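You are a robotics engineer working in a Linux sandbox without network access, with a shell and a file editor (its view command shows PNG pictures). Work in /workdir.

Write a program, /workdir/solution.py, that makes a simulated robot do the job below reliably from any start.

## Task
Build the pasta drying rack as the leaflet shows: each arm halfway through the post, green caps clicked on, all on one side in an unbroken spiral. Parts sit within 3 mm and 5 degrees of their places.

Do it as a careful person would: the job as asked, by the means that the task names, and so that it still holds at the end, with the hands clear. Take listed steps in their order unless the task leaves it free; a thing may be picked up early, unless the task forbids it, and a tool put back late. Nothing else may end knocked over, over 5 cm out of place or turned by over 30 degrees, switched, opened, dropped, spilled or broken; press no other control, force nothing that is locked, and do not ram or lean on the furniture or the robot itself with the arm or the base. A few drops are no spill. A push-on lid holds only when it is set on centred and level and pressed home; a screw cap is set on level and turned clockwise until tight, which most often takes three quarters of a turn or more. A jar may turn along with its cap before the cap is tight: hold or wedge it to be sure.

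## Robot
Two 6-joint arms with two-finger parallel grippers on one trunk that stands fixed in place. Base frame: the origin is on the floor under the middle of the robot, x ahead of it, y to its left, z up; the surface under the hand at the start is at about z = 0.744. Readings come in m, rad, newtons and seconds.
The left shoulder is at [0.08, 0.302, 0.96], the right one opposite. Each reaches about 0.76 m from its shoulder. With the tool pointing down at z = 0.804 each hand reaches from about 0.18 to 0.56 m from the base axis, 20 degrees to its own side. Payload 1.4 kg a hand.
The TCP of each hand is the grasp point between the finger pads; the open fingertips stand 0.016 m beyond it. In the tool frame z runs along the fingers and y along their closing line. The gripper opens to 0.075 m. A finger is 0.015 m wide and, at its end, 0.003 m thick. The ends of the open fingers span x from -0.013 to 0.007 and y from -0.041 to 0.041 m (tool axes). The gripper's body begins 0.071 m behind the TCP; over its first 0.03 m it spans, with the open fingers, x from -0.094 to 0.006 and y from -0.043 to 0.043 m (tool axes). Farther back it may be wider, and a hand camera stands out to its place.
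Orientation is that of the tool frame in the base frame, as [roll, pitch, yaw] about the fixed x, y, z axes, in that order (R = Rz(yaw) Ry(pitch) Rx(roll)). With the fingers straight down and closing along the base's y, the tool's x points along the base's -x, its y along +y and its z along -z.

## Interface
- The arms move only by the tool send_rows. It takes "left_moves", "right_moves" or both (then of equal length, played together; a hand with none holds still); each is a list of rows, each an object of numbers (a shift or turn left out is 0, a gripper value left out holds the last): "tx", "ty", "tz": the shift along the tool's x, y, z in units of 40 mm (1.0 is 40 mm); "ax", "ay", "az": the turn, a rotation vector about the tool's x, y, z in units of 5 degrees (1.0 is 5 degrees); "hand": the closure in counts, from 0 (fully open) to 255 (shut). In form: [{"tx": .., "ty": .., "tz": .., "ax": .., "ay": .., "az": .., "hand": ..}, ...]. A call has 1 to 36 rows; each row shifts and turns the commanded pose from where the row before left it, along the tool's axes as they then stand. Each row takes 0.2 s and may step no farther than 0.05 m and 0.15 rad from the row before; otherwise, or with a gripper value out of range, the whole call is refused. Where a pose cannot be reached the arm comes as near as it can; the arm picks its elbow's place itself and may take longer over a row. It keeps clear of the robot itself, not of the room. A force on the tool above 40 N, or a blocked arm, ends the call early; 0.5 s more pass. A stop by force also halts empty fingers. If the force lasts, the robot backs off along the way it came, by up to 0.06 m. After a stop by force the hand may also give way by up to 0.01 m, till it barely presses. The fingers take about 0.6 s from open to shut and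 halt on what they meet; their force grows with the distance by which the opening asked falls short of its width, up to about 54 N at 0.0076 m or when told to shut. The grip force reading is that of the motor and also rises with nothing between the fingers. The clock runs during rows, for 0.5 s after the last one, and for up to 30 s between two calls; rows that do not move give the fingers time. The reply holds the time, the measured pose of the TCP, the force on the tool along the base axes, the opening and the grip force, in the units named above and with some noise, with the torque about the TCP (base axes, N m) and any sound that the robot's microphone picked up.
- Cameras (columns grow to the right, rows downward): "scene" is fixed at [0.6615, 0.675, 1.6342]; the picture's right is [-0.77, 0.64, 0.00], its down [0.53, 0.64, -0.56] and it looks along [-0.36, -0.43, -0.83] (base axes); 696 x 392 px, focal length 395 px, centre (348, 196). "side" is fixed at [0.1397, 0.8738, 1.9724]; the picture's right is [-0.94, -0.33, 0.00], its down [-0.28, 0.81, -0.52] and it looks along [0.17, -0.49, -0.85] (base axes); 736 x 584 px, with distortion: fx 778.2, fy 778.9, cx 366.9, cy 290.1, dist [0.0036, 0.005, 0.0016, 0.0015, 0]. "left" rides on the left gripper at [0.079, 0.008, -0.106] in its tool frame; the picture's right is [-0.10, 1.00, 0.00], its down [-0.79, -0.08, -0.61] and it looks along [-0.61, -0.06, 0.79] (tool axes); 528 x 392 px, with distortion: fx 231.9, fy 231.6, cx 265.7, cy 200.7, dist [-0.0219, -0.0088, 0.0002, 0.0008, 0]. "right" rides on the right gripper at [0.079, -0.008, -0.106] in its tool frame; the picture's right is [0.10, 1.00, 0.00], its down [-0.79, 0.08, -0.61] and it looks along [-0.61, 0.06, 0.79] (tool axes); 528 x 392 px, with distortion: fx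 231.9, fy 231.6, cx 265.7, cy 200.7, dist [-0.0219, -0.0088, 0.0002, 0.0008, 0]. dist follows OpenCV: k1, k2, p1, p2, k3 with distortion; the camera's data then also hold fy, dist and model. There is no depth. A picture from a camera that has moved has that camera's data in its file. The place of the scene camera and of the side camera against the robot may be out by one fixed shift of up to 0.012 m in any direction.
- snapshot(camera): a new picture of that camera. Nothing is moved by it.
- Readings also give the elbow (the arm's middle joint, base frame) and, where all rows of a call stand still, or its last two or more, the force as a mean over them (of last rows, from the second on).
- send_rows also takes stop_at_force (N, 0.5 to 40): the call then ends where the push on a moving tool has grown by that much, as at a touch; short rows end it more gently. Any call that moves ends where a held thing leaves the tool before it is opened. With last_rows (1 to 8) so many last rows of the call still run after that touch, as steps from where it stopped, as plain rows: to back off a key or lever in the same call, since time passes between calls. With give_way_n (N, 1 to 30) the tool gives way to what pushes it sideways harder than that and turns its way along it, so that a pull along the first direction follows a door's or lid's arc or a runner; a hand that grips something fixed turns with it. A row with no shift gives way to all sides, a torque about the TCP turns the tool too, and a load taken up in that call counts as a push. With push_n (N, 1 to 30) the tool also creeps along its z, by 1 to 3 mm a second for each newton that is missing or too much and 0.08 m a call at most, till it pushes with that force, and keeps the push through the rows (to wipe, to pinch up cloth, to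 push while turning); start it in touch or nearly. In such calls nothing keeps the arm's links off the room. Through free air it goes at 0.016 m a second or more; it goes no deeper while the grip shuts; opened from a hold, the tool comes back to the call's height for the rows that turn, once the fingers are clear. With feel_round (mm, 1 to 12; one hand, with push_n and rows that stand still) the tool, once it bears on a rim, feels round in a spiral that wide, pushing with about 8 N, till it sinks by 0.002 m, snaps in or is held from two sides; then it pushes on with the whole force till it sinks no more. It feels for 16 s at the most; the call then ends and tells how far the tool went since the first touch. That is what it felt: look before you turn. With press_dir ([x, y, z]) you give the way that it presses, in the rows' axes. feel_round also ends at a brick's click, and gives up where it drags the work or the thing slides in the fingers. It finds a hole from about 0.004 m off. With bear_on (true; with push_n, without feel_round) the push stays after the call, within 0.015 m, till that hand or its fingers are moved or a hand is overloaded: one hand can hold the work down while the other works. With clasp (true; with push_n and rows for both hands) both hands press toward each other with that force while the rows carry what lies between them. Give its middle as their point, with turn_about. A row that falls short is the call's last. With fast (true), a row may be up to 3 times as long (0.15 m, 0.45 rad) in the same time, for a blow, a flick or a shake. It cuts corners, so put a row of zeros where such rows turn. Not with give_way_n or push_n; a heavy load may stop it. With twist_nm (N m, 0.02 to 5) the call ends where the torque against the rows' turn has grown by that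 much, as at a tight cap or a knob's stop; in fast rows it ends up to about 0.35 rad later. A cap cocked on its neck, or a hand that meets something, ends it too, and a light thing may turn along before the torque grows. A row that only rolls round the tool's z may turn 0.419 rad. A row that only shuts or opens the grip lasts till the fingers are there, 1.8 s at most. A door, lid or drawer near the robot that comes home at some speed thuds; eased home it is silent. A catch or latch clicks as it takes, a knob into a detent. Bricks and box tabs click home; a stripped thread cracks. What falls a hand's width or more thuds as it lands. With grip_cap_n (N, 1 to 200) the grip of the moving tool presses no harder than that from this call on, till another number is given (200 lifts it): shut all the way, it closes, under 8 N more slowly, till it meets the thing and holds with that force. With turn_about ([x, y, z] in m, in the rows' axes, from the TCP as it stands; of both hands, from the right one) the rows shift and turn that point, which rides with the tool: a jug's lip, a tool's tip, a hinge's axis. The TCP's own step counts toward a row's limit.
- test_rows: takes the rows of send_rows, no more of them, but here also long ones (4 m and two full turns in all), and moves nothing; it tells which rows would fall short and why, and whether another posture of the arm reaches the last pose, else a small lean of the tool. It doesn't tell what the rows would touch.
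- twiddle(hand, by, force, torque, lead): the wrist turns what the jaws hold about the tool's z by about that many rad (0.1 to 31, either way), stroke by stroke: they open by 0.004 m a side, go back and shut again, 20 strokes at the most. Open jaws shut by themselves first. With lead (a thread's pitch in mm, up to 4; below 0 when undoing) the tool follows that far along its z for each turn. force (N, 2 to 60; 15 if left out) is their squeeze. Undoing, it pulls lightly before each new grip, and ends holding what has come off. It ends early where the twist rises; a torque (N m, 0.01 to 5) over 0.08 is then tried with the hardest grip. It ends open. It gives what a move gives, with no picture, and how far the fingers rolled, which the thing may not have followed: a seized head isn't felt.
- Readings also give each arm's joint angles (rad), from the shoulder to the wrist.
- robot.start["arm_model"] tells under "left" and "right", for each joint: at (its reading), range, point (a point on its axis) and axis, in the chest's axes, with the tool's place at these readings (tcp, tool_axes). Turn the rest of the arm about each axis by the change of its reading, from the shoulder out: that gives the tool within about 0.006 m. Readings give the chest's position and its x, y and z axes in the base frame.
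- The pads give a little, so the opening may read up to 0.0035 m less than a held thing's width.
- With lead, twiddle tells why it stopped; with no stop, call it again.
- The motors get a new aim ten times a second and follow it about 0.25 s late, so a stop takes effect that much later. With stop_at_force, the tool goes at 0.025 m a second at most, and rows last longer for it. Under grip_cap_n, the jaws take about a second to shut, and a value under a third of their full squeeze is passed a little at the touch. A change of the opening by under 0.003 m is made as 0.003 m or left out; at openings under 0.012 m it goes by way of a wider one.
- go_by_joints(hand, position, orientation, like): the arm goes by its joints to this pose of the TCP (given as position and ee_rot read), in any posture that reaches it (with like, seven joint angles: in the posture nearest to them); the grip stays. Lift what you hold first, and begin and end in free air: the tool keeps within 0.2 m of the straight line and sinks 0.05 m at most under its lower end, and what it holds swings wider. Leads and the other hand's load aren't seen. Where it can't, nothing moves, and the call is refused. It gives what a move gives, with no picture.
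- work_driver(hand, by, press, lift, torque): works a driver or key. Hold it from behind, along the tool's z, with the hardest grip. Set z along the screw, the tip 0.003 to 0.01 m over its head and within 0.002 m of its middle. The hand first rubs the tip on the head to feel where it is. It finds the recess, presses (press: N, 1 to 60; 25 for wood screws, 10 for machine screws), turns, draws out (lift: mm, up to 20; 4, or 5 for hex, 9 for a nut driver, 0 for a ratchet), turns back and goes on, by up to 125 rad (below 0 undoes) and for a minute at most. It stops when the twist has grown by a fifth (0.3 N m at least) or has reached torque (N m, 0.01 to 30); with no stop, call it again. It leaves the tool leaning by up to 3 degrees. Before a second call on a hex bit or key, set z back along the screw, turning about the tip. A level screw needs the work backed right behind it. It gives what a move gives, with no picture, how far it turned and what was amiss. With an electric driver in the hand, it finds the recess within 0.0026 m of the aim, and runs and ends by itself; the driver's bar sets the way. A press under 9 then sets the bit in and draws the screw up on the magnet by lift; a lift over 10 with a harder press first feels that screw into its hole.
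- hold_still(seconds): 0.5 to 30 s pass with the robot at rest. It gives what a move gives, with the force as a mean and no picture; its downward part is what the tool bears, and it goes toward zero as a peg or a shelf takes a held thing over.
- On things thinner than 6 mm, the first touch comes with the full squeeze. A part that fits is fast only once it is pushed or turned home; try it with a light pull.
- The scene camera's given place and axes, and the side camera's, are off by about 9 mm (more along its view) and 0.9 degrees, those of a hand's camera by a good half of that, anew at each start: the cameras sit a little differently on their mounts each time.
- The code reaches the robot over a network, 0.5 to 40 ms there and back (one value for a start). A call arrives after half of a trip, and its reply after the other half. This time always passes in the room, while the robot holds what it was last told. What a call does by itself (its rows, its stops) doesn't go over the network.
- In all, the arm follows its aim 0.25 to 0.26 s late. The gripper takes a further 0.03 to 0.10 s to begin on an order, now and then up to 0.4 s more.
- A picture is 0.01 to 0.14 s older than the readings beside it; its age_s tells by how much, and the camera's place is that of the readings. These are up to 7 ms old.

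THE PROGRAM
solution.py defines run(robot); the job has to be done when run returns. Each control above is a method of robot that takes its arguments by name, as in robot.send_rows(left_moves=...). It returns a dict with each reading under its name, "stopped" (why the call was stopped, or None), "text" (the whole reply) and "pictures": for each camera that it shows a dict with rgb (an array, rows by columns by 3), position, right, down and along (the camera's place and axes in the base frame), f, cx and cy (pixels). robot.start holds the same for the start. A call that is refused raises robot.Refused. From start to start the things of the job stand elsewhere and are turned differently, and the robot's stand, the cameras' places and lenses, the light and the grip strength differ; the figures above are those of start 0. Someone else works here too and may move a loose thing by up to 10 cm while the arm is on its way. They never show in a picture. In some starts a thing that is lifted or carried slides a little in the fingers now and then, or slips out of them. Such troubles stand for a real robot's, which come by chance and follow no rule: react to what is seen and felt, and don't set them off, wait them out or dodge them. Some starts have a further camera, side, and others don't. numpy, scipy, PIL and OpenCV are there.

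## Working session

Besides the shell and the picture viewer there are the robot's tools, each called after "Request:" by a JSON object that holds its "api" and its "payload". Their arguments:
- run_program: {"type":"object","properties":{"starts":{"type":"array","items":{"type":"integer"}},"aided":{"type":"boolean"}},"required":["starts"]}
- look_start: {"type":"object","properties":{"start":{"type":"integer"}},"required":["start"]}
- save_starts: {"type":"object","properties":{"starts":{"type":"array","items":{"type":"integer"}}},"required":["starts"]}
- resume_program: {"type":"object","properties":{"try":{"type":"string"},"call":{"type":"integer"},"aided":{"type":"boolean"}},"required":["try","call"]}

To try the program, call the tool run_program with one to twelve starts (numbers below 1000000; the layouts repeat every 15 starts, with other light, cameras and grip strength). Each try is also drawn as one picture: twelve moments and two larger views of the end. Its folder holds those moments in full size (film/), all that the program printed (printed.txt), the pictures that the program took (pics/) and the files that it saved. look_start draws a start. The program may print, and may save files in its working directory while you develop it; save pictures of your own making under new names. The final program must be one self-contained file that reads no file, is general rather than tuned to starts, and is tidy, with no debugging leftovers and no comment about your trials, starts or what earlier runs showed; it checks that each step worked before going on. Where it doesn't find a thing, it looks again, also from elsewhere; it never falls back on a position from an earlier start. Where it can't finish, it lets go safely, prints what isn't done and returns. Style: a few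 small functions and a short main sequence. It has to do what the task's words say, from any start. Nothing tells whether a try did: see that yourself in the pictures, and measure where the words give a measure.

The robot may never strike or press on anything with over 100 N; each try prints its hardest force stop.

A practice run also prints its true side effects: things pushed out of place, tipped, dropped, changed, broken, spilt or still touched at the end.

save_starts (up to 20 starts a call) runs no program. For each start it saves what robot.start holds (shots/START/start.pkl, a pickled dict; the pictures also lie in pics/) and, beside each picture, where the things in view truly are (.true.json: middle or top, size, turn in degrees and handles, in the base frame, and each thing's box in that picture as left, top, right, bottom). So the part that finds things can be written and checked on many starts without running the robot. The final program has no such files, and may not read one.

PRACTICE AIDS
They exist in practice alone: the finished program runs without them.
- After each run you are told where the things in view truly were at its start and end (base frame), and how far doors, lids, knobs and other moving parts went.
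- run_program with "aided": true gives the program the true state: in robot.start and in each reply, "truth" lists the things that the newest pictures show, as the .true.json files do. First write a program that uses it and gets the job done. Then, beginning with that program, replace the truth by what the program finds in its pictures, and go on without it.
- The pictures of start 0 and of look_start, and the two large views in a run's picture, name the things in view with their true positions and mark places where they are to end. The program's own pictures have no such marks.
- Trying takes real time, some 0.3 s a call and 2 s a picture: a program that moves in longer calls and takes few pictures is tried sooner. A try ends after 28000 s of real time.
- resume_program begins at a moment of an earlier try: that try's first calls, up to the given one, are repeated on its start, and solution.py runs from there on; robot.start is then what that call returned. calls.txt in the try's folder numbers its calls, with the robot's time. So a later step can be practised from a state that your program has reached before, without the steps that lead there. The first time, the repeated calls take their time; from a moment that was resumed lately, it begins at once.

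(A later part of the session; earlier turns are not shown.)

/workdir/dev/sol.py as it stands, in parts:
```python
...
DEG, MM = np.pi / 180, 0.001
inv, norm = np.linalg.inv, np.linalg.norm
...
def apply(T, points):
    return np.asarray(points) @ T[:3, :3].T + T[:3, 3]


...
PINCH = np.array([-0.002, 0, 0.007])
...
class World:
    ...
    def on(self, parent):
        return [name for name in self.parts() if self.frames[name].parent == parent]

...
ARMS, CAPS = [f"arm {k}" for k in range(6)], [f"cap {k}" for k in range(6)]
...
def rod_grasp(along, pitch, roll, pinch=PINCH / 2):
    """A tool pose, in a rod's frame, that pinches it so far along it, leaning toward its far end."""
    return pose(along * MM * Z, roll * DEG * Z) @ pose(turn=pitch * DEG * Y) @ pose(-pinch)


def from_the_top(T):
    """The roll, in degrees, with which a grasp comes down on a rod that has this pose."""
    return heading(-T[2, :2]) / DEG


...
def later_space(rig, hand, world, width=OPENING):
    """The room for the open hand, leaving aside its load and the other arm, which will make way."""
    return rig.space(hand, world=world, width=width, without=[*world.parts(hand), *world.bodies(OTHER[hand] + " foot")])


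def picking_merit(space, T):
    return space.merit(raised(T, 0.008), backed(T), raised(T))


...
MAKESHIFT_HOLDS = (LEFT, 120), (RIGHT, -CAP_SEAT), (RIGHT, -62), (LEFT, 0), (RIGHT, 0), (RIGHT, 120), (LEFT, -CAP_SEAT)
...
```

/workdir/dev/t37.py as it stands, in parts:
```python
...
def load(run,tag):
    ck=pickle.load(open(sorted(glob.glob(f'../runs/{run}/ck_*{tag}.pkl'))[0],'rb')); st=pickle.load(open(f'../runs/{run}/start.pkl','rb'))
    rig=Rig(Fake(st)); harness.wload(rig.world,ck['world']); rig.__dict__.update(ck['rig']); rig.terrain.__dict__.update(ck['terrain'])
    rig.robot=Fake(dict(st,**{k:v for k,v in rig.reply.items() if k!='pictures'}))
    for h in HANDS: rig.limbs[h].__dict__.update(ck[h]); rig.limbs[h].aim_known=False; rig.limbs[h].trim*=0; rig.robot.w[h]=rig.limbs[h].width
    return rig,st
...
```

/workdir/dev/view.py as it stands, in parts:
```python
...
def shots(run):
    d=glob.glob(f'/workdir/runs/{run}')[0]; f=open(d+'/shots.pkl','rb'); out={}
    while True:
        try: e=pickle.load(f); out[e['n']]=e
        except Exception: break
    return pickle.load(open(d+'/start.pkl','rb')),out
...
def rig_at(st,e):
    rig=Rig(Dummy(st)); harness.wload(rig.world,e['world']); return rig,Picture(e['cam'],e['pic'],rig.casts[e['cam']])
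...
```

Request:
{"api": "run_program", "payload": {"starts": [1217,1701,1580,908,905,916], "aided": true}}

```text
start 1217: the program ran to its end; ended at 631 s after 469 calls; force stops 0; side effects: none; picture: runs/039_start1217/film.png
truly, at the start (base frame, m): drying rack base middle [0.566, 0.045, 0.763], turned 1.0 degrees; drying rack post middle [0.525, 0.253, 0.778], turned -86.0 degrees; drying rack arm middle [0.602, -0.121, 0.765], turned -81.0 degrees; drying rack arm middle [0.609, -0.166, 0.765], turned -81.0 degrees; drying rack arm middle [0.616, -0.209, 0.765], turned -81.0 degrees; drying rack arm middle [0.624, -0.254, 0.765], turned -81.0 degrees; drying rack arm middle [0.631, -0.298, 0.765], turned -81.0 degrees; drying rack arm middle [0.638, -0.342, 0.765], turned -81.0 degrees; arm end cap middle [0.458, 0.428, 0.756], turned -79.0 degrees; arm end cap middle [0.626, 0.328, 0.756], turned -48.0 degrees; arm end cap middle [0.426, 0.088, 0.756], turned -4.0 degrees; arm end cap middle [0.562, 0.329, 0.756], turned -153.0 degrees; arm end cap middle [0.597, 0.189, 0.756], turned 119.0 degrees; arm end cap middle [0.447, 0.181, 0.756], turned 39.0 degrees; white burr ring middle [0.5, -0.636, 0.754], turned -86.0 degrees; brass grinder nut middle [0.573, -0.536, 0.753], turned -86.0 degrees
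truly, at the end (base frame, m): drying rack base middle [0.51, 0.038, 0.763], turned -53.0 degrees; drying rack post middle [0.51, 0.038, 0.901], turned -144.0 degrees; drying rack arm middle [0.513, 0.031, 0.95], turned -170.0 degrees; drying rack arm middle [0.508, 0.036, 0.902], turned -48.0 degrees; drying rack arm middle [0.509, 0.035, 0.927], turned -9.0 degrees; drying rack arm middle [0.623, -0.253, 0.765], turned -81.0 degrees; drying rack arm middle [0.631, -0.298, 0.765], turned -81.0 degrees; drying rack arm middle [0.638, -0.342, 0.765], turned -81.0 degrees; arm end cap middle [0.458, 0.428, 0.756], turned -79.0 degrees; arm end cap middle [0.626, 0.328, 0.756], turned -48.0 degrees; arm end cap middle [0.517, 0.419, 0.756], turned 41.0 degrees; arm end cap middle [0.562, 0.329, 0.756], turned -153.0 degrees; arm end cap middle [0.477, 0.319, 0.756], turned 131.0 degrees; arm end cap middle [0.518, 0.359, 0.756], turned 70.0 degrees; dowel rest middle [0.624, -0.231, 0.755], turned -81.0 degrees; drying rack leaflet middle [0.85, 0.072, 0.877], turned -86.0 degrees
END

start 1701: the program ran to its end; ended at 642 s after 465 calls; force stops 0; side effects: none; picture: runs/039_start1701/film.png
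truly, at the start (base frame, m): drying rack base middle [0.465, 0.083, 0.755], turned -172.0 degrees; drying rack post middle [0.424, 0.243, 0.77], turned -84.0 degrees; drying rack arm middle [0.434, -0.168, 0.757], turned -71.0 degrees; drying rack arm middle [0.448, -0.211, 0.757], turned -71.0 degrees; drying rack arm middle [0.463, -0.252, 0.757], turned -71.0 degrees; drying rack arm middle [0.478, -0.296, 0.757], turned -71.0 degrees; drying rack arm middle [0.492, -0.337, 0.757], turned -71.0 degrees; drying rack arm middle [0.507, -0.38, 0.757], turned -71.0 degrees; arm end cap middle [0.599, 0.125, 0.748], turned -176.0 degrees; arm end cap middle [0.298, 0.436, 0.748], turned 150.0 degrees; arm end cap middle [0.599, 0.308, 0.748], turned -11.0 degrees; arm end cap middle [0.456, 0.313, 0.748], turned 57.0 degrees; arm end cap middle [0.308, -0.012, 0.748], turned -134.0 degrees; arm end cap middle [0.395, 0.432, 0.748], turned -15.0 degrees; dowel rest middle [0.474, -0.273, 0.747], turned -71.0 degrees; post rest middle [0.433, 0.244, 0.753], turned -84.0 degrees
truly, at the end (base frame, m): drying rack base middle [0.475, 0.051, 0.755], turned 124.0 degrees; drying rack post middle [0.475, 0.052, 0.893], turned -147.0 degrees; drying rack arm middle [0.472, 0.049, 0.895], turned 146.0 degrees; drying rack arm middle [0.474, 0.046, 0.919], turned -13.0 degrees; drying rack arm middle [0.476, 0.046, 0.943], turned 15.0 degrees; drying rack arm middle [0.478, -0.296, 0.757], turned -71.0 degrees; drying rack arm middle [0.493, -0.338, 0.757], turned -71.0 degrees; drying rack arm middle [0.507, -0.38, 0.757], turned -71.0 degrees; arm end cap middle [0.56, 0.394, 0.748], turned -144.0 degrees; arm end cap middle [0.298, 0.436, 0.748], turned 150.0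 degrees; arm end cap middle [0.599, 0.308, 0.748], turned -11.0 degrees; arm end cap middle [0.456, 0.313, 0.748], turned 57.0 degrees; arm end cap middle [0.518, 0.433, 0.748], turned -69.0 degrees; arm end cap middle [0.395, 0.432, 0.748], turned -15.0 degrees; dowel rest middle [0.474, -0.273, 0.747], turned -71.0 degrees; drying rack leaflet middle [0.747, 0.06, 0.869], turned -86.0 degrees
END

start 1580: the program ran to its end; ended at 694 s after 490 calls; force stops 0; side effects: none; picture: runs/039_start1580/film.png
truly, at the start (base frame, m): drying rack base middle [0.565, 0.002, 0.759], turned 15.0 degrees; drying rack post middle [0.45, 0.227, 0.774], turned -93.0 degrees; drying rack arm middle [0.553, -0.238, 0.761], turned -96.0 degrees; drying rack arm middle [0.548, -0.283, 0.761], turned -96.0 degrees; drying rack arm middle [0.544, -0.327, 0.761], turned -96.0 degrees; drying rack arm middle [0.539, -0.373, 0.761], turned -96.0 degrees; drying rack arm middle [0.535, -0.417, 0.761], turned -96.0 degrees; drying rack arm middle [0.531, -0.462, 0.761], turned -96.0 degrees; arm end cap middle [0.582, 0.349, 0.752], turned 80.0 degrees; arm end cap middle [0.727, 0.285, 0.752], turned -147.0 degrees; arm end cap middle [0.687, 0.384, 0.752], turned -166.0 degrees; arm end cap middle [0.768, 0.21, 0.752], turned 112.0 degrees; arm end cap middle [0.516, 0.432, 0.752], turned -112.0 degrees; arm end cap middle [0.455, 0.343, 0.752], turned 169.0 degrees; brass grinder nut middle [0.505, -0.591, 0.75], turned -90.0 degrees; white burr ring middle [0.426, -0.686, 0.75], turned -90.0 degrees
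truly, at the end (base frame, m): drying rack base middle [0.519, 0.015, 0.759], turned -54.0 degrees; drying rack post middle [0.519, 0.015, 0.898], turned -144.0 degrees; drying rack arm middle [0.516, 0.011, 0.899], turned -41.0 degrees; drying rack arm middle [0.518, 0.01, 0.923], turned -11.0 degrees; drying rack arm middle [0.521, 0.01, 0.947], turned 17.0 degrees; drying rack arm middle [0.539, -0.373, 0.761], turned -96.0 degrees; drying rack arm middle [0.535, -0.417, 0.761], turned -96.0 degrees; drying rack arm middle [0.531, -0.462, 0.761], turned -96.0 degrees; arm end cap middle [0.582, 0.349, 0.752], turned 80.0 degrees; arm end cap middle [0.478, 0.4, 0.752], turned -131.0 degrees; arm end cap middle [0.516, 0.361, 0.752], turned -173.0 degrees; arm end cap middle [0.516, 0.301, 0.752], turned 143.0 degrees; arm end cap middle [0.516, 0.432, 0.752], turned -112.0 degrees; arm end cap middle [0.455, 0.343, 0.752], turned 169.0 degrees; dowel rest middle [0.546, -0.351, 0.751], turned -96.0 degrees; drying rack leaflet middle [0.816, -0.04, 0.874], turned -92.0 degrees
END

start 908: the program ran to its end; ended at 613 s after 442 calls; force stops 0; side effects: none; picture: runs/039_start908/film.png
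truly, at the start (base frame, m): drying rack base middle [0.569, 0.054, 0.762], turned 99.0 degrees; drying rack post middle [0.404, 0.237, 0.777], turned -96.0 degrees; drying rack arm middle [0.493, -0.169, 0.764], turned -98.0 degrees; drying rack arm middle [0.487, -0.214, 0.764], turned -98.0 degrees; drying rack arm middle [0.481, -0.257, 0.764], turned -98.0 degrees; drying rack arm middle [0.475, -0.303, 0.764], turned -98.0 degrees; drying rack arm middle [0.469, -0.347, 0.764], turned -98.0 degrees; drying rack arm middle [0.463, -0.391, 0.764], turned -98.0 degrees; arm end cap middle [0.351, 0.031, 0.755], turned 152.0 degrees; arm end cap middle [0.675, 0.295, 0.755], turned -127.0 degrees; arm end cap middle [0.386, 0.129, 0.755], turned 108.0 degrees; arm end cap middle [0.527, 0.359, 0.755], turned -62.0 degrees; arm end cap middle [0.643, 0.345, 0.755], turned -11.0 degrees; arm end cap middle [0.449, 0.444, 0.755], turned -38.0 degrees; post rest middle [0.413, 0.236, 0.76], turned -96.0 degrees; dowel rest middle [0.482, -0.281, 0.754], turned -98.0 degrees
truly, at the end (base frame, m): drying rack base middle [0.521, 0.036, 0.762], turned 36.0 degrees; drying rack post middle [0.521, 0.037, 0.9], turned -145.0 degrees; drying rack arm middle [0.519, 0.034, 0.902], turned -41.0 degrees; drying rack arm middle [0.521, 0.031, 0.926], turned -11.0 degrees; drying rack arm middle [0.523, 0.032, 0.95], turned 19.0 degrees; drying rack arm middle [0.475, -0.303, 0.764], turned -97.0 degrees; drying rack arm middle [0.47, -0.347, 0.764], turned -97.0 degrees; drying rack arm middle [0.464, -0.392, 0.764], turned -97.0 degrees; arm end cap middle [0.559, 0.399, 0.755], turned -150.0 degrees; arm end cap middle [0.523, 0.3, 0.755], turned -127.0 degrees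; arm end cap middle [0.481, 0.381, 0.755], turned 152.0 degrees; arm end cap middle [0.527, 0.359, 0.755], turned -62.0 degrees; arm end cap middle [0.643, 0.345, 0.755], turned -11.0 degrees; arm end cap middle [0.449, 0.444, 0.755], turned -38.0 degrees; dowel rest middle [0.482, -0.281, 0.754], turned -97.0 degrees; drying rack leaflet middle [0.801, -0.016, 0.876], turned -95.0 degrees
END

start 905: the program ran to its end; ended at 706 s after 504 calls; force stops 0; side effects: none; picture: runs/039_start905/film.png
truly, at the start (base frame, m): drying rack base middle [0.565, 0.002, 0.765], turned 15.0 degrees; drying rack post middle [0.45, 0.227, 0.78], turned -93.0 degrees; drying rack arm middle [0.553, -0.239, 0.767], turned -96.0 degrees; drying rack arm middle [0.548, -0.283, 0.767], turned -96.0 degrees; drying rack arm middle [0.544, -0.327, 0.767], turned -96.0 degrees; drying rack arm middle [0.539, -0.373, 0.767], turned -96.0 degrees; drying rack arm middle [0.535, -0.417, 0.767], turned -96.0 degrees; drying rack arm middle [0.531, -0.462, 0.767], turned -96.0 degrees; arm end cap middle [0.582, 0.349, 0.758], turned 80.0 degrees; arm end cap middle [0.727, 0.284, 0.758], turned -147.0 degrees; arm end cap middle [0.687, 0.383, 0.758], turned -166.0 degrees; arm end cap middle [0.768, 0.209, 0.758], turned 112.0 degrees; arm end cap middle [0.517, 0.431, 0.758], turned -112.0 degrees; arm end cap middle [0.455, 0.343, 0.758], turned 169.0 degrees; brass grinder nut middle [0.505, -0.591, 0.756], turned -90.0 degrees; white burr ring middle [0.425, -0.687, 0.756], turned -90.0 degrees
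truly, at the end (base frame, m): drying rack base middle [0.517, 0.009, 0.765], turned -54.0 degrees; drying rack post middle [0.517, 0.009, 0.904], turned -145.0 degrees; drying rack arm middle [0.516, 0.007, 0.905], turned -42.0 degrees; drying rack arm middle [0.516, 0.004, 0.929], turned -11.0 degrees; drying rack arm middle [0.52, 0.001, 0.953], turned 16.0 degrees; drying rack arm middle [0.539, -0.373, 0.767], turned -96.0 degrees; drying rack arm middle [0.535, -0.417, 0.767], turned -95.0 degrees; drying rack arm middle [0.531, -0.462, 0.767], turned -95.0 degrees; arm end cap middle [0.543, 0.316, 0.758], turned 93.0 degrees; arm end cap middle [0.475, 0.394, 0.758], turned -132.0 degrees; arm end cap middle [0.515, 0.355, 0.758], turned -174.0 degrees; arm end cap middle [0.494, 0.297, 0.758], turned 134.0 degrees; arm end cap middle [0.517, 0.431, 0.758], turned -112.0 degrees; arm end cap middle [0.455, 0.343, 0.758], turned 169.0 degrees; dowel rest middle [0.546, -0.351, 0.757], turned -95.0 degrees; drying rack leaflet middle [0.817, -0.04, 0.88], turned -92.0 degrees
END

start 916: the program ran to its end; ended at 687 s after 532 calls; force stops 0; side effects: none; picture: runs/039_start916/film.png
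truly, at the start (base frame, m): drying rack base middle [0.576, 0.011, 0.761], turned -155.0 degrees; drying rack post middle [0.501, 0.198, 0.776], turned -87.0 degrees; drying rack arm middle [0.63, -0.2, 0.763], turned -105.0 degrees; drying rack arm middle [0.619, -0.243, 0.763], turned -105.0 degrees; drying rack arm middle [0.608, -0.286, 0.763], turned -105.0 degrees; drying rack arm middle [0.596, -0.33, 0.763], turned -105.0 degrees; drying rack arm middle [0.585, -0.373, 0.763], turned -105.0 degrees; drying rack arm middle [0.574, -0.417, 0.763], turned -105.0 degrees; arm end cap middle [0.498, 0.323, 0.754], turned -6.0 degrees; arm end cap middle [0.647, 0.349, 0.754], turned -41.0 degrees; arm end cap middle [0.72, 0.39, 0.754], turned -95.0 degrees; arm end cap middle [0.374, 0.112, 0.754], turned -65.0 degrees; arm end cap middle [0.581, 0.358, 0.754], turned 74.0 degrees; arm end cap middle [0.688, 0.269, 0.754], turned -97.0 degrees; white burr ring middle [0.522, -0.683, 0.752], turned -85.0 degrees; brass grinder nut middle [0.594, -0.581, 0.752], turned -85.0 degrees
truly, at the end (base frame, m): drying rack base middle [0.524, 0.008, 0.761], turned -152.0 degrees; drying rack post middle [0.525, 0.008, 0.9], turned -152.0 degrees; drying rack arm middle [0.502, 0.021, 0.785], turned -46.0 degrees; drying rack arm middle [0.521, 0.005, 0.901], turned -46.0 degrees; drying rack arm middle [0.526, 0.002, 0.949], turned 11.0 degrees; drying rack arm middle [0.524, 0.004, 0.925], turned -16.0 degrees; drying rack arm middle [0.585, -0.373, 0.763], turned -105.0 degrees; drying rack arm middle [0.574, -0.416, 0.763], turned -105.0 degrees; arm end cap middle [0.498, 0.323, 0.754], turned -6.0 degrees; arm end cap middle [0.647, 0.349, 0.754], turned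 -41.0 degrees; arm end cap middle [0.482, 0.414, 0.754], turned -88.0 degrees; arm end cap middle [0.522, 0.374, 0.754], turned -19.0 degrees; arm end cap middle [0.581, 0.358, 0.754], turned 74.0 degrees; arm end cap middle [0.558, 0.315, 0.754], turned -97.0 degrees; dowel rest middle [0.606, -0.309, 0.753], turned -105.0 degrees; drying rack leaflet middle [0.859, 0.041, 0.876], turned -86.0 degrees
END
```

```bash
cd /workdir; for d in runs/039_*; do echo "== $d"; grep -n "INJECT\|SETBACK\|FAIL\|take an arm\|best hand\|rod arm\|flip\|forget" $d/out.txt | cut -c1-150 | tr -s ' ' | paste -sd'|' | cut -c1-1500; done; cd dev;  cat > t90.py <<'E'
from t37 import *
import sol,time
sol.TRACE=lambda *a:None
np.set_printoptions(precision=3,suppress=True,linewidth=200)
for run,tag in (('039_start916','step5'),('039_start916','step7')):
    rig,st=load(run,tag); w=rig.world
    for arm in w.on('table'):
        if arm in ARMS:
            print(run,arm,w[arm][:3,3],w[arm][:3,2],'base',w['base'][:3,3], 'table',w['table'][2,3])
            spaces={h:later_space(rig,h,w) for h in HANDS}
            for hand,along in MAKESHIFT_HOLDS:
              for ph in (.5,):
                low = apply(inv(w["table"]) @ w[arm], along * MM * Z)[2]
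                print('  ',hand,along,ph,round(low*1000),[max(round(1000*picking_merit(spaces[hand],w[arm]@rod_grasp(along,p,from_the_top(w[arm])+r,PINCH*ph))) for p in range(40,141,10)) for r in range(-72,73,12)])
E
python3 t90.py
```

```text
== runs/039_start1217
206: best take an arm (16, 0)|226:INJECT miss 1|232:SETBACK Setback('arm 0 did not go into its hole') ['mount_first_arm', 'mount_arm', 'thread_arm']|247: flip base 0.4367651424207145 1|261:INJECT drop 1|267:SETBACK Setback('injected drop') ['mount_first_arm', 'mount_arm', 'thread_arm', 'feel']|319: flip arm 0 0.5437499992549419 1|323: forget arm 0|338: rod arm 0 -0.65|341: best take an arm (16, 0)|500: best take an arm (16, 0)|520:INJECT miss 1|526:SETBACK Setback('arm 2 did not go into its hole') ['mount_arm', 'thread_arm']|596: flip arm 0 0.8571428571428571 1|640: best take an arm (8, 2)
== runs/039_start1580
188: best take an arm (16, 0)|199: best hand over arm 0 (18, -5)|236: best hand over arm 0 (18, -5)|291:INJECT miss -1|297:SETBACK Setback('arm 0 did not go into its hole') ['mount_first_arm', 'mount_arm', 'thread_arm']|312: flip base 0.6957160732903989 1|336:INJECT drop -1|342:SETBACK Setback('injected drop') ['mount_first_arm', 'mount_arm', 'thread_arm', 'feel']|398: rod arm 0 0.21|402: rod arm 0 0.53|406: best take an arm (16, 6)|508: best take an arm (16, 0)|527:INJECT miss -1|533:SETBACK Setback('arm 1 did not go into its hole') ['mount_arm', 'thread_arm']|592: best take an arm (16, 0)
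== runs/039_start1701
178: best take an arm (16, 1)|196:INJECT miss 1|202:SETBACK Setback('arm 0 did not go into its hole') ['mount_first_arm', 'mount_arm', 'thread_arm']|209: forget base|210: forget cap 5|256:INJECT drop 1|262:SETBACK Setback('injected drop') ['mount_first_arm', 'mount_arm', 'thread_arm', 'feel']|338: rod arm 0 0.16|342: rod arm 0 0.45|346: best take an arm (16, 6)|451: best take an arm (16, 0)|470:INJECT miss 1|476:SETBACK Setback('arm 1 did not go into its hole') ['mount_arm', 'thread_arm']|535: best take an arm (16, 0)
== runs/039_start905
183: best take an arm (16, 0)|194: best hand over arm 0 (18, -5)|222: forget cap 0|235: best hand over arm 0 (18, -5)|302:INJECT miss 1|308:SETBACK Setback('arm 0 did not go into its hole') ['mount_first_arm', 'mount_arm', 'thread_arm']|315: forget base|345:INJECT drop 1|351:SETBACK Setback('injected drop') ['mount_first_arm', 'mount_arm', 'thread_arm', 'feel']|402: rod arm 0 0.34|407: rod arm 0 0.69|411: best take an arm (9, 13)|527: best take an arm (16, 0)|546:INJECT miss 1|552:SETBACK Setback('arm 1 did not go into its hole') ['mount_arm', 'thread_arm']|611: best take an arm (16, 0)
== runs/039_start908
191: best take an arm (16, 0)|211:INJECT miss -1|217:SETBACK Setback('arm 0 did not go into its hole') ['mount_first_arm', 'mount_arm', 'thread_arm']|241: flip base 0.6160688073373146 1|255:INJECT drop -1|261:SETBACK Setback('injected drop') ['mount_first_arm', 'mount_arm', 'thread_arm', 'feel']|291: rod arm 0 0.34|295: rod arm 0 0.67|299: best take an arm (16, 6)|409: best take an arm (16, 0)|426:INJECT miss -1|432:SETBACK Setback('arm 1 did not go into its hole') ['mount_arm', 'thread_arm']|439: forget base|498: best take an arm (16, 0)
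== runs/039_start916
195:SETBACK Setback('post and base did not go together') ['mount_post', 'seat_post', 'feel', 'feel_in']|262:SETBACK Setback('the post did not go home') ['mount_post', 'seat_post']|401: best take an arm (16, 0)|419:INJECT miss -1|425:SETBACK Setback('arm 0 did not go into its hole') ['mount_first_arm', 'mount_arm', 'thread_arm']|432: forget base|463:INJECT drop -1|469:SETBACK Setback('injected drop') ['mount_first_arm', 'mount_arm', 'thread_arm', 'feel']|546: rod arm 0 0.35|549: rod arm 0 0.7|552: best take an arm (16, 1)|614: best take an arm (16, 0)|631:INJECT miss -1|637:SETBACK Setback('arm 0 did not go into its hole') ['mount_arm', 'thread_arm']|644: forget base|654: forget arm 3|718: best take an arm (16, 0)
039_start916 arm 0 [ 0.599 -0.328  0.763] [ 0.967 -0.256  0.002] base [0.522 0.013 0.779] table 0.7432176051505114
   left 120 0.5 20 [-50, -50, -50, -50, -50, -50, -50, -50, -50, -50, -50, -50, -50]
   right -129 0.5 20 [-6, -8, -5, 1, 6, 9, 10, 9, 6, 1, -5, -7, -8]
   right -62 0.5 20 [-8, -7, -4, 1, 4, 7, 10, 8, 5, 2, -4, -7, -10]
   left 0 0.5 20 [-50, -50, -50, -50, -50, -50, -50, -50, -50, -50, -50, -50, -50]
   right 0 0.5 20 [-9, -7, -5, 1, 4, 7, 12, 7, 4, 1, -4, -7, -10]
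   right 120 0.5 20 [-50, -50, -8, -3, 3, 2, 1, 2, 5, -1, -6, -9, -10]
   left -129 0.5 20 [-6, -8, -4, 1, -50, -50, -50, -50, -50, -50, -50, -50, -50]
039_start916 arm 3 [ 0.611 -0.284  0.763] [ 0.967 -0.254  0.001] base [0.523 0.012 0.779] table 0.7432953649651995
   left 120 0.5 20 [-50, -50, -50, -50, -50, -50, -50, -50, -50, -50, -50, -50, -50]
   right -129 0.5 20 [-22, -16, -26, 4, 7, 10, 12, 10, 7, 5, 2, -4, -8]
   right -62 0.5 20 [-27, -23, -11, 1, 3, 7, 10, 8, 4, 2, 0, -3, -10]
   left 0 0.5 20 [-50, -50, -50, -50, -50, -50, -50, -50, -50, -50, -50, -50, -50]
   right 0 0.5 20 [-14, -11, -5, 1, 4, 7, 11, 7, 4, 2, 0, -3, -10]
   right 120 0.5 20 [-50, -50, -50, -50, 0, 2, 1, -1, 5, 2, -4, -8, -10]
   left -129 0.5 20 [-23, -15, -5, 4, 7, -50, -50, -50, -50, -50, -50, -50, -50]
```

```bash
cd /workdir; sed -n 132,275p runs/039_start916/out.txt | grep -v "find base\|holes\|find cap" | cut -c1-150
```

```text
    #74 t96 send l n5 [718.2 393.5 774.2] F [-8.3, -1.1, 1.7] w 0.0438
   settle left [-2.8  1.  -0.9]
    #75 t96 send l n1 [718.1 392.7 774.4] F [3.5, 0.4, 2.3] w 0.0437
   settle left [-2.8  0.5 -1.1]
    #76 t97 send l n1 [718.2 391.8 773.7] F [-0.2, -0.4, 3.8] w 0.0437
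   settle left [-2.3  0.3 -0.6]
    #77 t98 send l n1 [718.2 391.8 774.2] F [5.5, 1.0, 3.2] w 0.0437
   settle left [-2.7 -0.1 -0.9]
    #78 t98 send l n1 [718.  391.8 773.7] F [-3.0, -0.1, 2.5] w 0.0437
   settle left [-2.2  0.  -0.7]
    #79 t100 send l n2 [717.8 392.6 773.8] F [-2.5, 0.1, 1.6] w 0.0187
    #80 t101 send l n6 [714.1 390.9 812.6] F [-0.7, -0.2, -1.7] w 0.0187
  best put down cap 1 (7, 2)
    #81 t104 send l n8 [475.7 415.9 819.1] F [4.4, 2.2, -2.2] w 0.0187
   see#83 left  p:97 c1:100 | p[0,6,-1]y-87t90 c1[-1,7,-1]
    #84 t107 send l n5 [472.  417.8 778.5] F [0.2, -0.8, 1.4] w 0.0187
    #85 t108 send l n5 [474.4 417.6 771.2] F [-0.6, -1.1, 3.0] w 0.0187
    #86 t109 send l n2 [474.7 416.1 770.9] F [-1.8, -1.0, 3.6] w 0.0435
    #87 t111 send l n6 [439.7 406.2 804.4] F [0.4, 0.5, 0.3] w 0.0437
   see#89 left  p:99 | p[0,6,-1]y-87t90
STEP 2 mount_post [] call 89 t 112 real 147
  quarters [20. 20.]
  best take the post (12, 1)
    #90 t114 send l n2 [438.5 406.4 804. ] F [1.5, -0.5, -1.0] w 0.0677
    #91 t118 send l n17 [512.9 193.7 823.7] F [3.0, -0.8, 0.4] w 0.0677
   see#93 left  b:64 p:98 c0:9 c1:10 c2:9 c4:45 c5:42 a0:17 | b[0,4,-1]y-155t0 p[7,10,-1]y-87t90
    #94 t121 send l n5 [516.9 196.6 796.6] F [-4.7, 0.3, 0.0] w 0.0677
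   see#96 left  b:65 p:98 c0:4 c2:40 c4:44 c5:44 | b[0,4,-1]y-155t0 p[8,10,-1]y-87t90
    #97 t124 send l n5 [518.  197.8 773.3] F [3.1, -1.8, -0.3] w 0.0677
   settle left [-0.5 -0.2  0.3]
    #98 t125 send l n2 [517.8 197.6 773.2] F [0.0, 0.6, 0.5] w 0.037
    #99 t127 send l n6 [518.1 199.4 821.2] F [3.5, -1.4, -3.3] w 0.037
  best seat the post (25, 3)
    #100 t132 send l n20 [570.9   5.4 972.6] F [2.0, -0.6, -1.2] w 0.037
   see#102 left  p:96 | p[-3,5,15]y-155t0
    #103 t138 send r n17 [433.2  25.1 904.2] F [-2.3, -3.8, -0.5] w 0.075
   see#105 right b:93 p:50 | b[2,5,-1]y-155t0 p[-2,3,15]y-155t0
    #106 t140 send l n3 [570.6   4.5 955.3] F [-0.7, 0.2, 0.4] w 0.037
    #107 t144 send r n15 [535.8 -45.5 881.2] F [-3.0, 0.6, -0.3] w 0.075
   see#109 right b:86 p:69 | b[1,5,-1]y-155t0 p[-1,4,14]y-155t0
    #110 t146 send l n1 [570.4   4.6 954.8] F [-0.1, 0.3, 2.5] w 0.037
    #111 t147 send l n2 [570.6   5.5 954.3] F [-2.2, 0.6, 3.2] w 0.037
   see#113 right b:86 p:78 | b[1,5,-1]y-155t0 p[-1,3,12]y-155t1
   settle left [  4.    4.5 -10. ]
    #114 t149 send l n2 [570.2   4.2 954.3] F [0.1, -0.1, 3.1] w 0.037
   settle left [ 4.2  5.2 -9.7]
    #115 t150 send l n2 [569.8   4.5 954. ] F [-3.2, 1.4, 1.9] w 0.037
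   settle left [ 3.6  5.1 -9.4]
    #116 t151 send l n2 [569.9   4.  954. ] F [-1.5, 1.5, 3.7] w 0.037
   settle left [ 4.1  5.7 -9.4]
    #117 t152 send l n2 [569.9   4.8 954.8] F [-3.4, 1.4, -0.1] w 0.037
   settle left [  4.3   5.4 -10.2]
    #118 t153 send l n2 [569.4   3.8 954.2] F [-0.9, 0.8, 3.0] w 0.037
   settle left [ 4.4  5.9 -9.6]
    #119 t154 send l n2 [569.9   4.3 953.9] F [-3.0, 1.1, 2.5] w 0.037
   settle left [ 4.7  5.8 -9.3]
    #120 t155 send l n2 [570.    4.  953.8] F [-2.9, 1.1, 4.1] w 0.037
   settle left [ 4.9  5.9 -9.2]
    #121 t156 send l n2 [570.3   4.6 953.7] F [-6.2, 2.3, 2.5] w 0.037
   settle left [ 4.7  5.7 -9.1]
    #122 t157 send l n2 [570.4   4.2 954.4] F [0.8, 0.1, 0.9] w 0.037
   settle left [ 5.1  5.9 -9.8]
    #123 t158 send l n2 [570.5   4.5 954.5] F [-1.0, -0.3, 1.8] w 0.037
SETBACK Setback('post and base did not go together') ['mount_post', 'seat_post', 'feel', 'feel_in']
Setback at mount post: post and base did not go together.
    #124 t159 send l n2 [572.    4.5 955.8] F [-6.0, 2.2, -1.1] w 0.037
    #125 t160 send r n1 [535.4 -46.3 880.9] F [0.7, 0.2, 0.4] w 0.075
    #126 t160 go_b l n0 [571.6   3.6 955.2] F [-0.4, -0.1, -1.6] w 0.037
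    #127 t164 send l n17 [ 278.9  382.4 1060.2] F [1.4, 0.0, -0.7] w 0.037
    #128 t168 send r n14 [ 279.3 -380.8 1060.6] F [-1.9, 1.4, -4.2] w 0.075
   see#130 scene b:89 p:74 | b[1,5,-1]y-155t0 p[8,10,3]y-71t73
   see#131 side  b:100 p:70 | b[0,5,-1]y-155t0 p[8,9,4]y-71t73
   see#132 left  b:99 p:94 | b[1,5,-1]y-155t0 p[9,9,4]y-71t73
   see#133 right b:85 | b[1,5,-1]y-155t0
    #134 t173 go_b l n0 [ 278.7  382.  1059.5] F [-0.9, 0.3, -0.2] w 0.037
    #135 t173 send l n1 [ 279.6  382.2 1060.6] F [1.2, 0.0, -2.1] w 0.037
  quarters [20. 20.]
  best seat the post (25, 3)
    #136 t178 send l n18 [569.7   6.7 957.7] F [-2.0, 0.5, -0.4] w 0.037
   see#138 left  p:93 | p[0,4,16]y-154t2
    #139 t184 send r n16 [430.8  29.6 894.3] F [-1.2, -1.1, 0.8] w 0.075
   see#141 right b:94 p:66 | b[3,5,0]y-155t0 p[0,2,16]y-154t2
    #142 t186 send l n2 [569.5   5.7 953. ] F [-1.0, 0.5, 0.2] w 0.037
    #143 t190 send r n14 [532.  -41.5 869.2] F [-2.5, -0.5, 1.0] w 0.075
   see#145 right b:86 p:77 | b[2,5,0]y-155t0 p[-1,4,15]y-155t1
    #146 t192 send l n1 [569.8   6.5 943.3] F [0.9, -0.4, -0.7] w 0.037
    #147 t192 send l n1 [569.8   6.7 943.1] F [0.3, -0.4, -1.4] w 0.037
   see#149 right b:84 p:79 | b[2,5,0]y-155t0 p[0,4,15]y-155t1
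   settle left [-1.2 -0.4 -0.2]
    #150 t194 send l n1 [569.    6.2 941.6] F [0.5, -0.8, -1.2] w 0.037
   settle left [-0.9 -0.4  1.5]
    #151 t195 send l n1 [568.8   5.9 941.6] F [-0.9, 1.7, -1.0] w 0.037
   settle left [-1.2 -0.4  1.5]
    #152 t196 send l n1 [569.5   6.1 942.1] F [2.6, -1.2, -3.8] w 0.037
   settle left [-0.8 -0.4  1. ]
    #153 t196 send l n1 [569.1   4.6 937.4] F [-0.3, 0.2, -1.2] w 0.037
    #154 t198 send l n7 [569.2   6.  927.6] F [-2.9, 0.2, -0.8] w 0.0368
   see#156 right b:85 p:92 | b[2,5,0]y-155t0 p[0,5,10]y-155t0
   dab [-0.8 -0.4 -2. ] [-0.8 -0.1  2.7] [-0.9 -4.1 12.4] [-1.  -0.7 16.  -0.  -0.3 -0.5]
    #157 t201 send l n3 [569.8   4.1 927.5] F [-4.7, 2.9, 2.4] w 0.0368
    #158 t202 send l n4 [568.5   3.2 923. ] F [-0.3, 1.1, 10.1] w 0.0368
    #159 t203 send l n4 [569.7   4.6 927.6] F [-1.7, 0.1, 1.4] w 0.0368
   see#161 right b:84 p:90 | b[2,5,0]y-155t0 p[0,5,9]y-155t0
post miss [-0.2  0.3  9.1  0.5 -0.3 -0.4]
    #162 t206 send l n3 [569.6   5.4 927. ] F [-1.0, 0.1, 4.0] w 0.0368
    #163 t207 send l n6 [566.5   4.3 917.1] F [0.0, -0.3, 15.9] w 0.0368
    #164 t209 send l n6 [569.1   4.9 927.3] F [-1.0, 1.0, 1.2] w 0.0368
   see#166 right b:84 p:92 | b[2,5,0]y-155t0 p[-1,4,8]y-156t0
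post miss [-1.1 -0.3  7.4  0.2 -0.2 -0.8]
    #167 t211 send l n2 [568.8   5.  927.4] F [-1.0, 0.5, 1.9] w 0.0368
    #168 t214 send l n9 [564.1   3.8 911.8] F [1.3, -0.3, 23.5] w 0.0368
    #169 t216 send l n9 [569.1   4.4 928.2] F [-0.1, 0.0, -0.6] w 0.0368
   see#171 right b:86 p:95 | b[1,5,0]y-155t0 p[0,4,7]y-155t0
post miss [-1.2 -0.5  6.8  0.1  0.  -0.5]
SETBACK Setback('the post did not go home') ['mount_post', 'seat_post']
Setback at mount post: the post did not go home.
    #172 t219 send l n5 [570.7   5.2 961.7] F [-0.9, 0.2, -3.1] w 0.0368
    #173 t219 send r n1 [532.  -42.5 869.2] F [1.9, 0.6, 0.1] w 0.075
    #174 t224 send l n18 [ 282.2  381.6 1062.9] F [-0.1, 0.1, -4.5] w 0.0366
    #175 t227 send r n15 [ 279.4 -381.3 1062. ] F [0.3, 0.2, -0.1] w 0.075
   see#177 scene b:89 p:83 | b[1,4,0]y-155t0 p[3,8,3]y-70t68
```

```bash
cd /workdir; sed -n 469,553p runs/039_start916/out.txt | grep -v "find base\|holes\|find cap\|send" | awk '!($1=="find" && $NF<0.7)' | cut -c1-150
```

```text
SETBACK Setback('injected drop') ['mount_first_arm', 'mount_arm', 'thread_arm', 'feel']
Setback at mount first arm: injected drop.
   see#341 scene b:93 p:97 | b[0,5,0]y-152t0 p[0,4,1]y-152t0
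   see#342 side  b:100 p:97 | b[0,5,0]y-152t0 p[0,4,1]y-152t0
   find arm 0 [ 0.6 -0.3] 0.74
   find arm 0 [ 0.6 -0.3] 0.91
   find arm 0 [ 0.6 -0.3] 0.98
   find arm 0 [ 0.6 -0.3] 0.91
   find arm 0 [ 0.6 -0.3] 0.98
   see#343 left  b:92 p:88 | b[0,5,0]y-152t0 p[0,4,1]y-152t0
   see#344 right b:74 p:91 | b[0,5,0]y-152t0 p[0,4,1]y-152t0
   find arm 0 [ 0.6 -0.2] 0.72
   find arm 0 [ 0.5 -0.4] 0.72
   find arm 0 [ 0.5 -0.4] 0.98
   find arm 0 [ 0.6 -0.4] 0.7
   find arm 0 [ 0.6 -0.4] 0.98
   find arm 0 [ 0.5 -0.4] 0.77
   find arm 0 [ 0.5 -0.4] 0.93
   find arm 0 [ 0.5 -0.4] 0.71
   find arm 0 [ 0.5 -0.4] 0.95
   see#347 right b:95 p:95 a0:47 | b[0,5,0]y-152t0 p[0,4,1]y-152t0
   find arm 0 [ 0.6 -0.3] 0.7
   find arm 0 [ 0.6 -0.3] 0.99
   find arm 0 [ 0.5 -0.3] 0.92
   find arm 0 [ 0.6 -0.4] 0.85
   find arm 0 [ 0.6 -0.4] 0.74
   rod arm 0 0.35
   see#350 right  | 
   rod arm 0 0.7
ARM 0 43
  best take an arm (16, 1)
```

```bash
cd /workdir/dev; cat > t91.py <<'E'
from view import *
import sol
sol.TRACE=lambda *a:None
np.set_printoptions(precision=3,suppress=True,linewidth=200)
st,S=shots('039_start916')
for n in (sorted(S)[8],sorted(S)[12],89,341,342,344,347):
    rig,p=rig_at(st,S[n]); w=rig.world
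    print(n,p.camera,[(a[-1],w.frames[a].parent,w[a][:2,3]) for a in ARMS+['arm rest']])
E
python3 t91.py; sed -n 1,60p ../runs/039_start916/out.txt | grep -v "find cap\|find base\|find post" | cut -c1-250; python3 view.py 039_start916 "[89,93,96,102,109,171]" 3 1.2 fit
```

```text
24 left camera [('0', 'arm rest', array([ 0.637, -0.198])), ('1', 'arm rest', array([ 0.625, -0.242])), ('2', 'arm rest', array([ 0.613, -0.285])), ('3', 'arm rest', array([ 0.602, -0.329])), ('4', 'arm rest', array([ 0.59 , -0.373])), ('5', 'arm rest', array([ 0.579, -0.416])), ('t', 'table', array([ 0.608, -0.307]))]
41 left camera [('0', 'arm rest', array([ 0.635, -0.199])), ('1', 'arm rest', array([ 0.624, -0.242])), ('2', 'arm rest', array([ 0.612, -0.285])), ('3', 'arm rest', array([ 0.6 , -0.33])), ('4', 'arm rest', array([ 0.589, -0.373])), ('5', 'arm rest', array([ 0.578, -0.417])), ('t', 'table', array([ 0.606, -0.308]))]
89 left camera [('0', 'arm rest', array([ 0.635, -0.198])), ('1', 'arm rest', array([ 0.623, -0.241])), ('2', 'arm rest', array([ 0.612, -0.284])), ('3', 'arm rest', array([ 0.6  , -0.329])), ('4', 'arm rest', array([ 0.589, -0.372])), ('5', 'arm rest', array([ 0.578, -0.416])), ('t', 'table', array([ 0.606, -0.307]))]
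341 scene camera [('0', 'table', array([-50.,   0.])), ('1', 'arm rest', array([ 0.623, -0.241])), ('2', 'arm rest', array([ 0.611, -0.285])), ('3', 'arm rest', array([ 0.599, -0.329])), ('4', 'arm rest', array([ 0.588, -0.372])), ('5', 'arm rest', array([ 0.576, -0.416])), ('t', 'table', array([ 0.605, -0.307]))]
342 side camera [('0', 'table', array([-50.,   0.])), ('1', 'arm rest', array([ 0.623, -0.242])), ('2', 'arm rest', array([ 0.611, -0.285])), ('3', 'arm rest', array([ 0.599, -0.329])), ('4', 'arm rest', array([ 0.588, -0.372])), ('5', 'arm rest', array([ 0.576, -0.416])), ('t', 'table', array([ 0.605, -0.307]))]
344 right camera [('0', 'table', array([ 0.594, -0.314])), ('1', 'arm rest', array([ 0.623, -0.242])), ('2', 'arm rest', array([ 0.611, -0.285])), ('3', 'arm rest', array([ 0.599, -0.329])), ('4', 'arm rest', array([ 0.588, -0.372])), ('5', 'arm rest', array([ 0.576, -0.416])), ('t', 'table', array([ 0.605, -0.307]))]
347 right camera [('0', 'table', array([ 0.597, -0.319])), ('1', 'arm rest', array([ 0.623, -0.242])), ('2', 'arm rest', array([ 0.611, -0.285])), ('3', 'arm rest', array([ 0.599, -0.329])), ('4', 'arm rest', array([ 0.588, -0.372])), ('5', 'arm rest', array([ 0.576, -0.416])), ('t', 'table', array([ 0.605, -0.307]))]
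STEP 0 look_around [] call 0 t 0 real 0
    #1 t1 go_b l n0 [258.6 471.4 976.2] F [-0.8, 1.4, -0.4] w 0.075
    #2 t3 send l n6 [ 276.2  378.7 1060.5] F [2.8, 2.3, 1.5] w 0.075
    #3 t3 go_b r n0 [ 268.2 -456.2  975.8] F [0.3, -0.8, -0.6] w 0.075
    #4 t5 send r n6 [ 276.6 -377.8 1060.3] F [2.3, -1.7, 2.6] w 0.075
   see#6 scene  | 
   find arm rest [0.6 0.1] 0.33
   find arm rest [0.6 0.1] 0.32
   find arm rest [ 0.6 -0. ] 0.07
   find arm rest [ 0.6 -0. ] 0.09
   see#7 side  b:96 p:70 | b[7,5,-5]y-155t0 p[7,6,-5]y-87t90
   find arm rest [ 0.6 -0.3] 0.87
   find arm rest [ 0.6 -0.3] 1.03
   find arm rest [ 0.6 -0.3] 0.87
   find arm rest [ 0.6 -0.3] 1.03
   holes 160 0.19 0.16 -0.01
   see#8 left  lf-1:100 lf1:71 | 
   see#8 left  b:98 p:96 | b[7,6,-6]y-155t0 p[6,7,-6]y-87t90
   holes 5 1.05 0.9 -0.53
   see#9 right rf-1:94 rf1:100 | 
   see#9 right b:87 | b[6,4,-4]y-155t0
    #10 t15 send l n5 [ 332.   298.7 1084.4] F [0.1, 1.4, 0.7] w 0.075
   see#12 left  lf-1:96 lf1:98 | 
   see#12 left  b:98 p:94 | b[3,4,-3]y-155t0 p[2,5,-3]y-87t90
   holes 10 1.05 0.9 -0.56
   left  p:99 c0:88 c1:91 c2:93 c3:100 c4:91 c5:80
   left  b:65 p:39 c0:20 c1:20 c2:12 c4:39 c5:40 a0:17
   left  b:62 p:99 c0:79 c2:40 c4:80 c5:90
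   left  p:96
   right b:86 p:69 c0:100 c1:100 c2:92 c3:100 c4:98 c5:100
   right b:85 p:92 c0:100 c1:90 c2:97 c3:100 c4:97 c5:100
```

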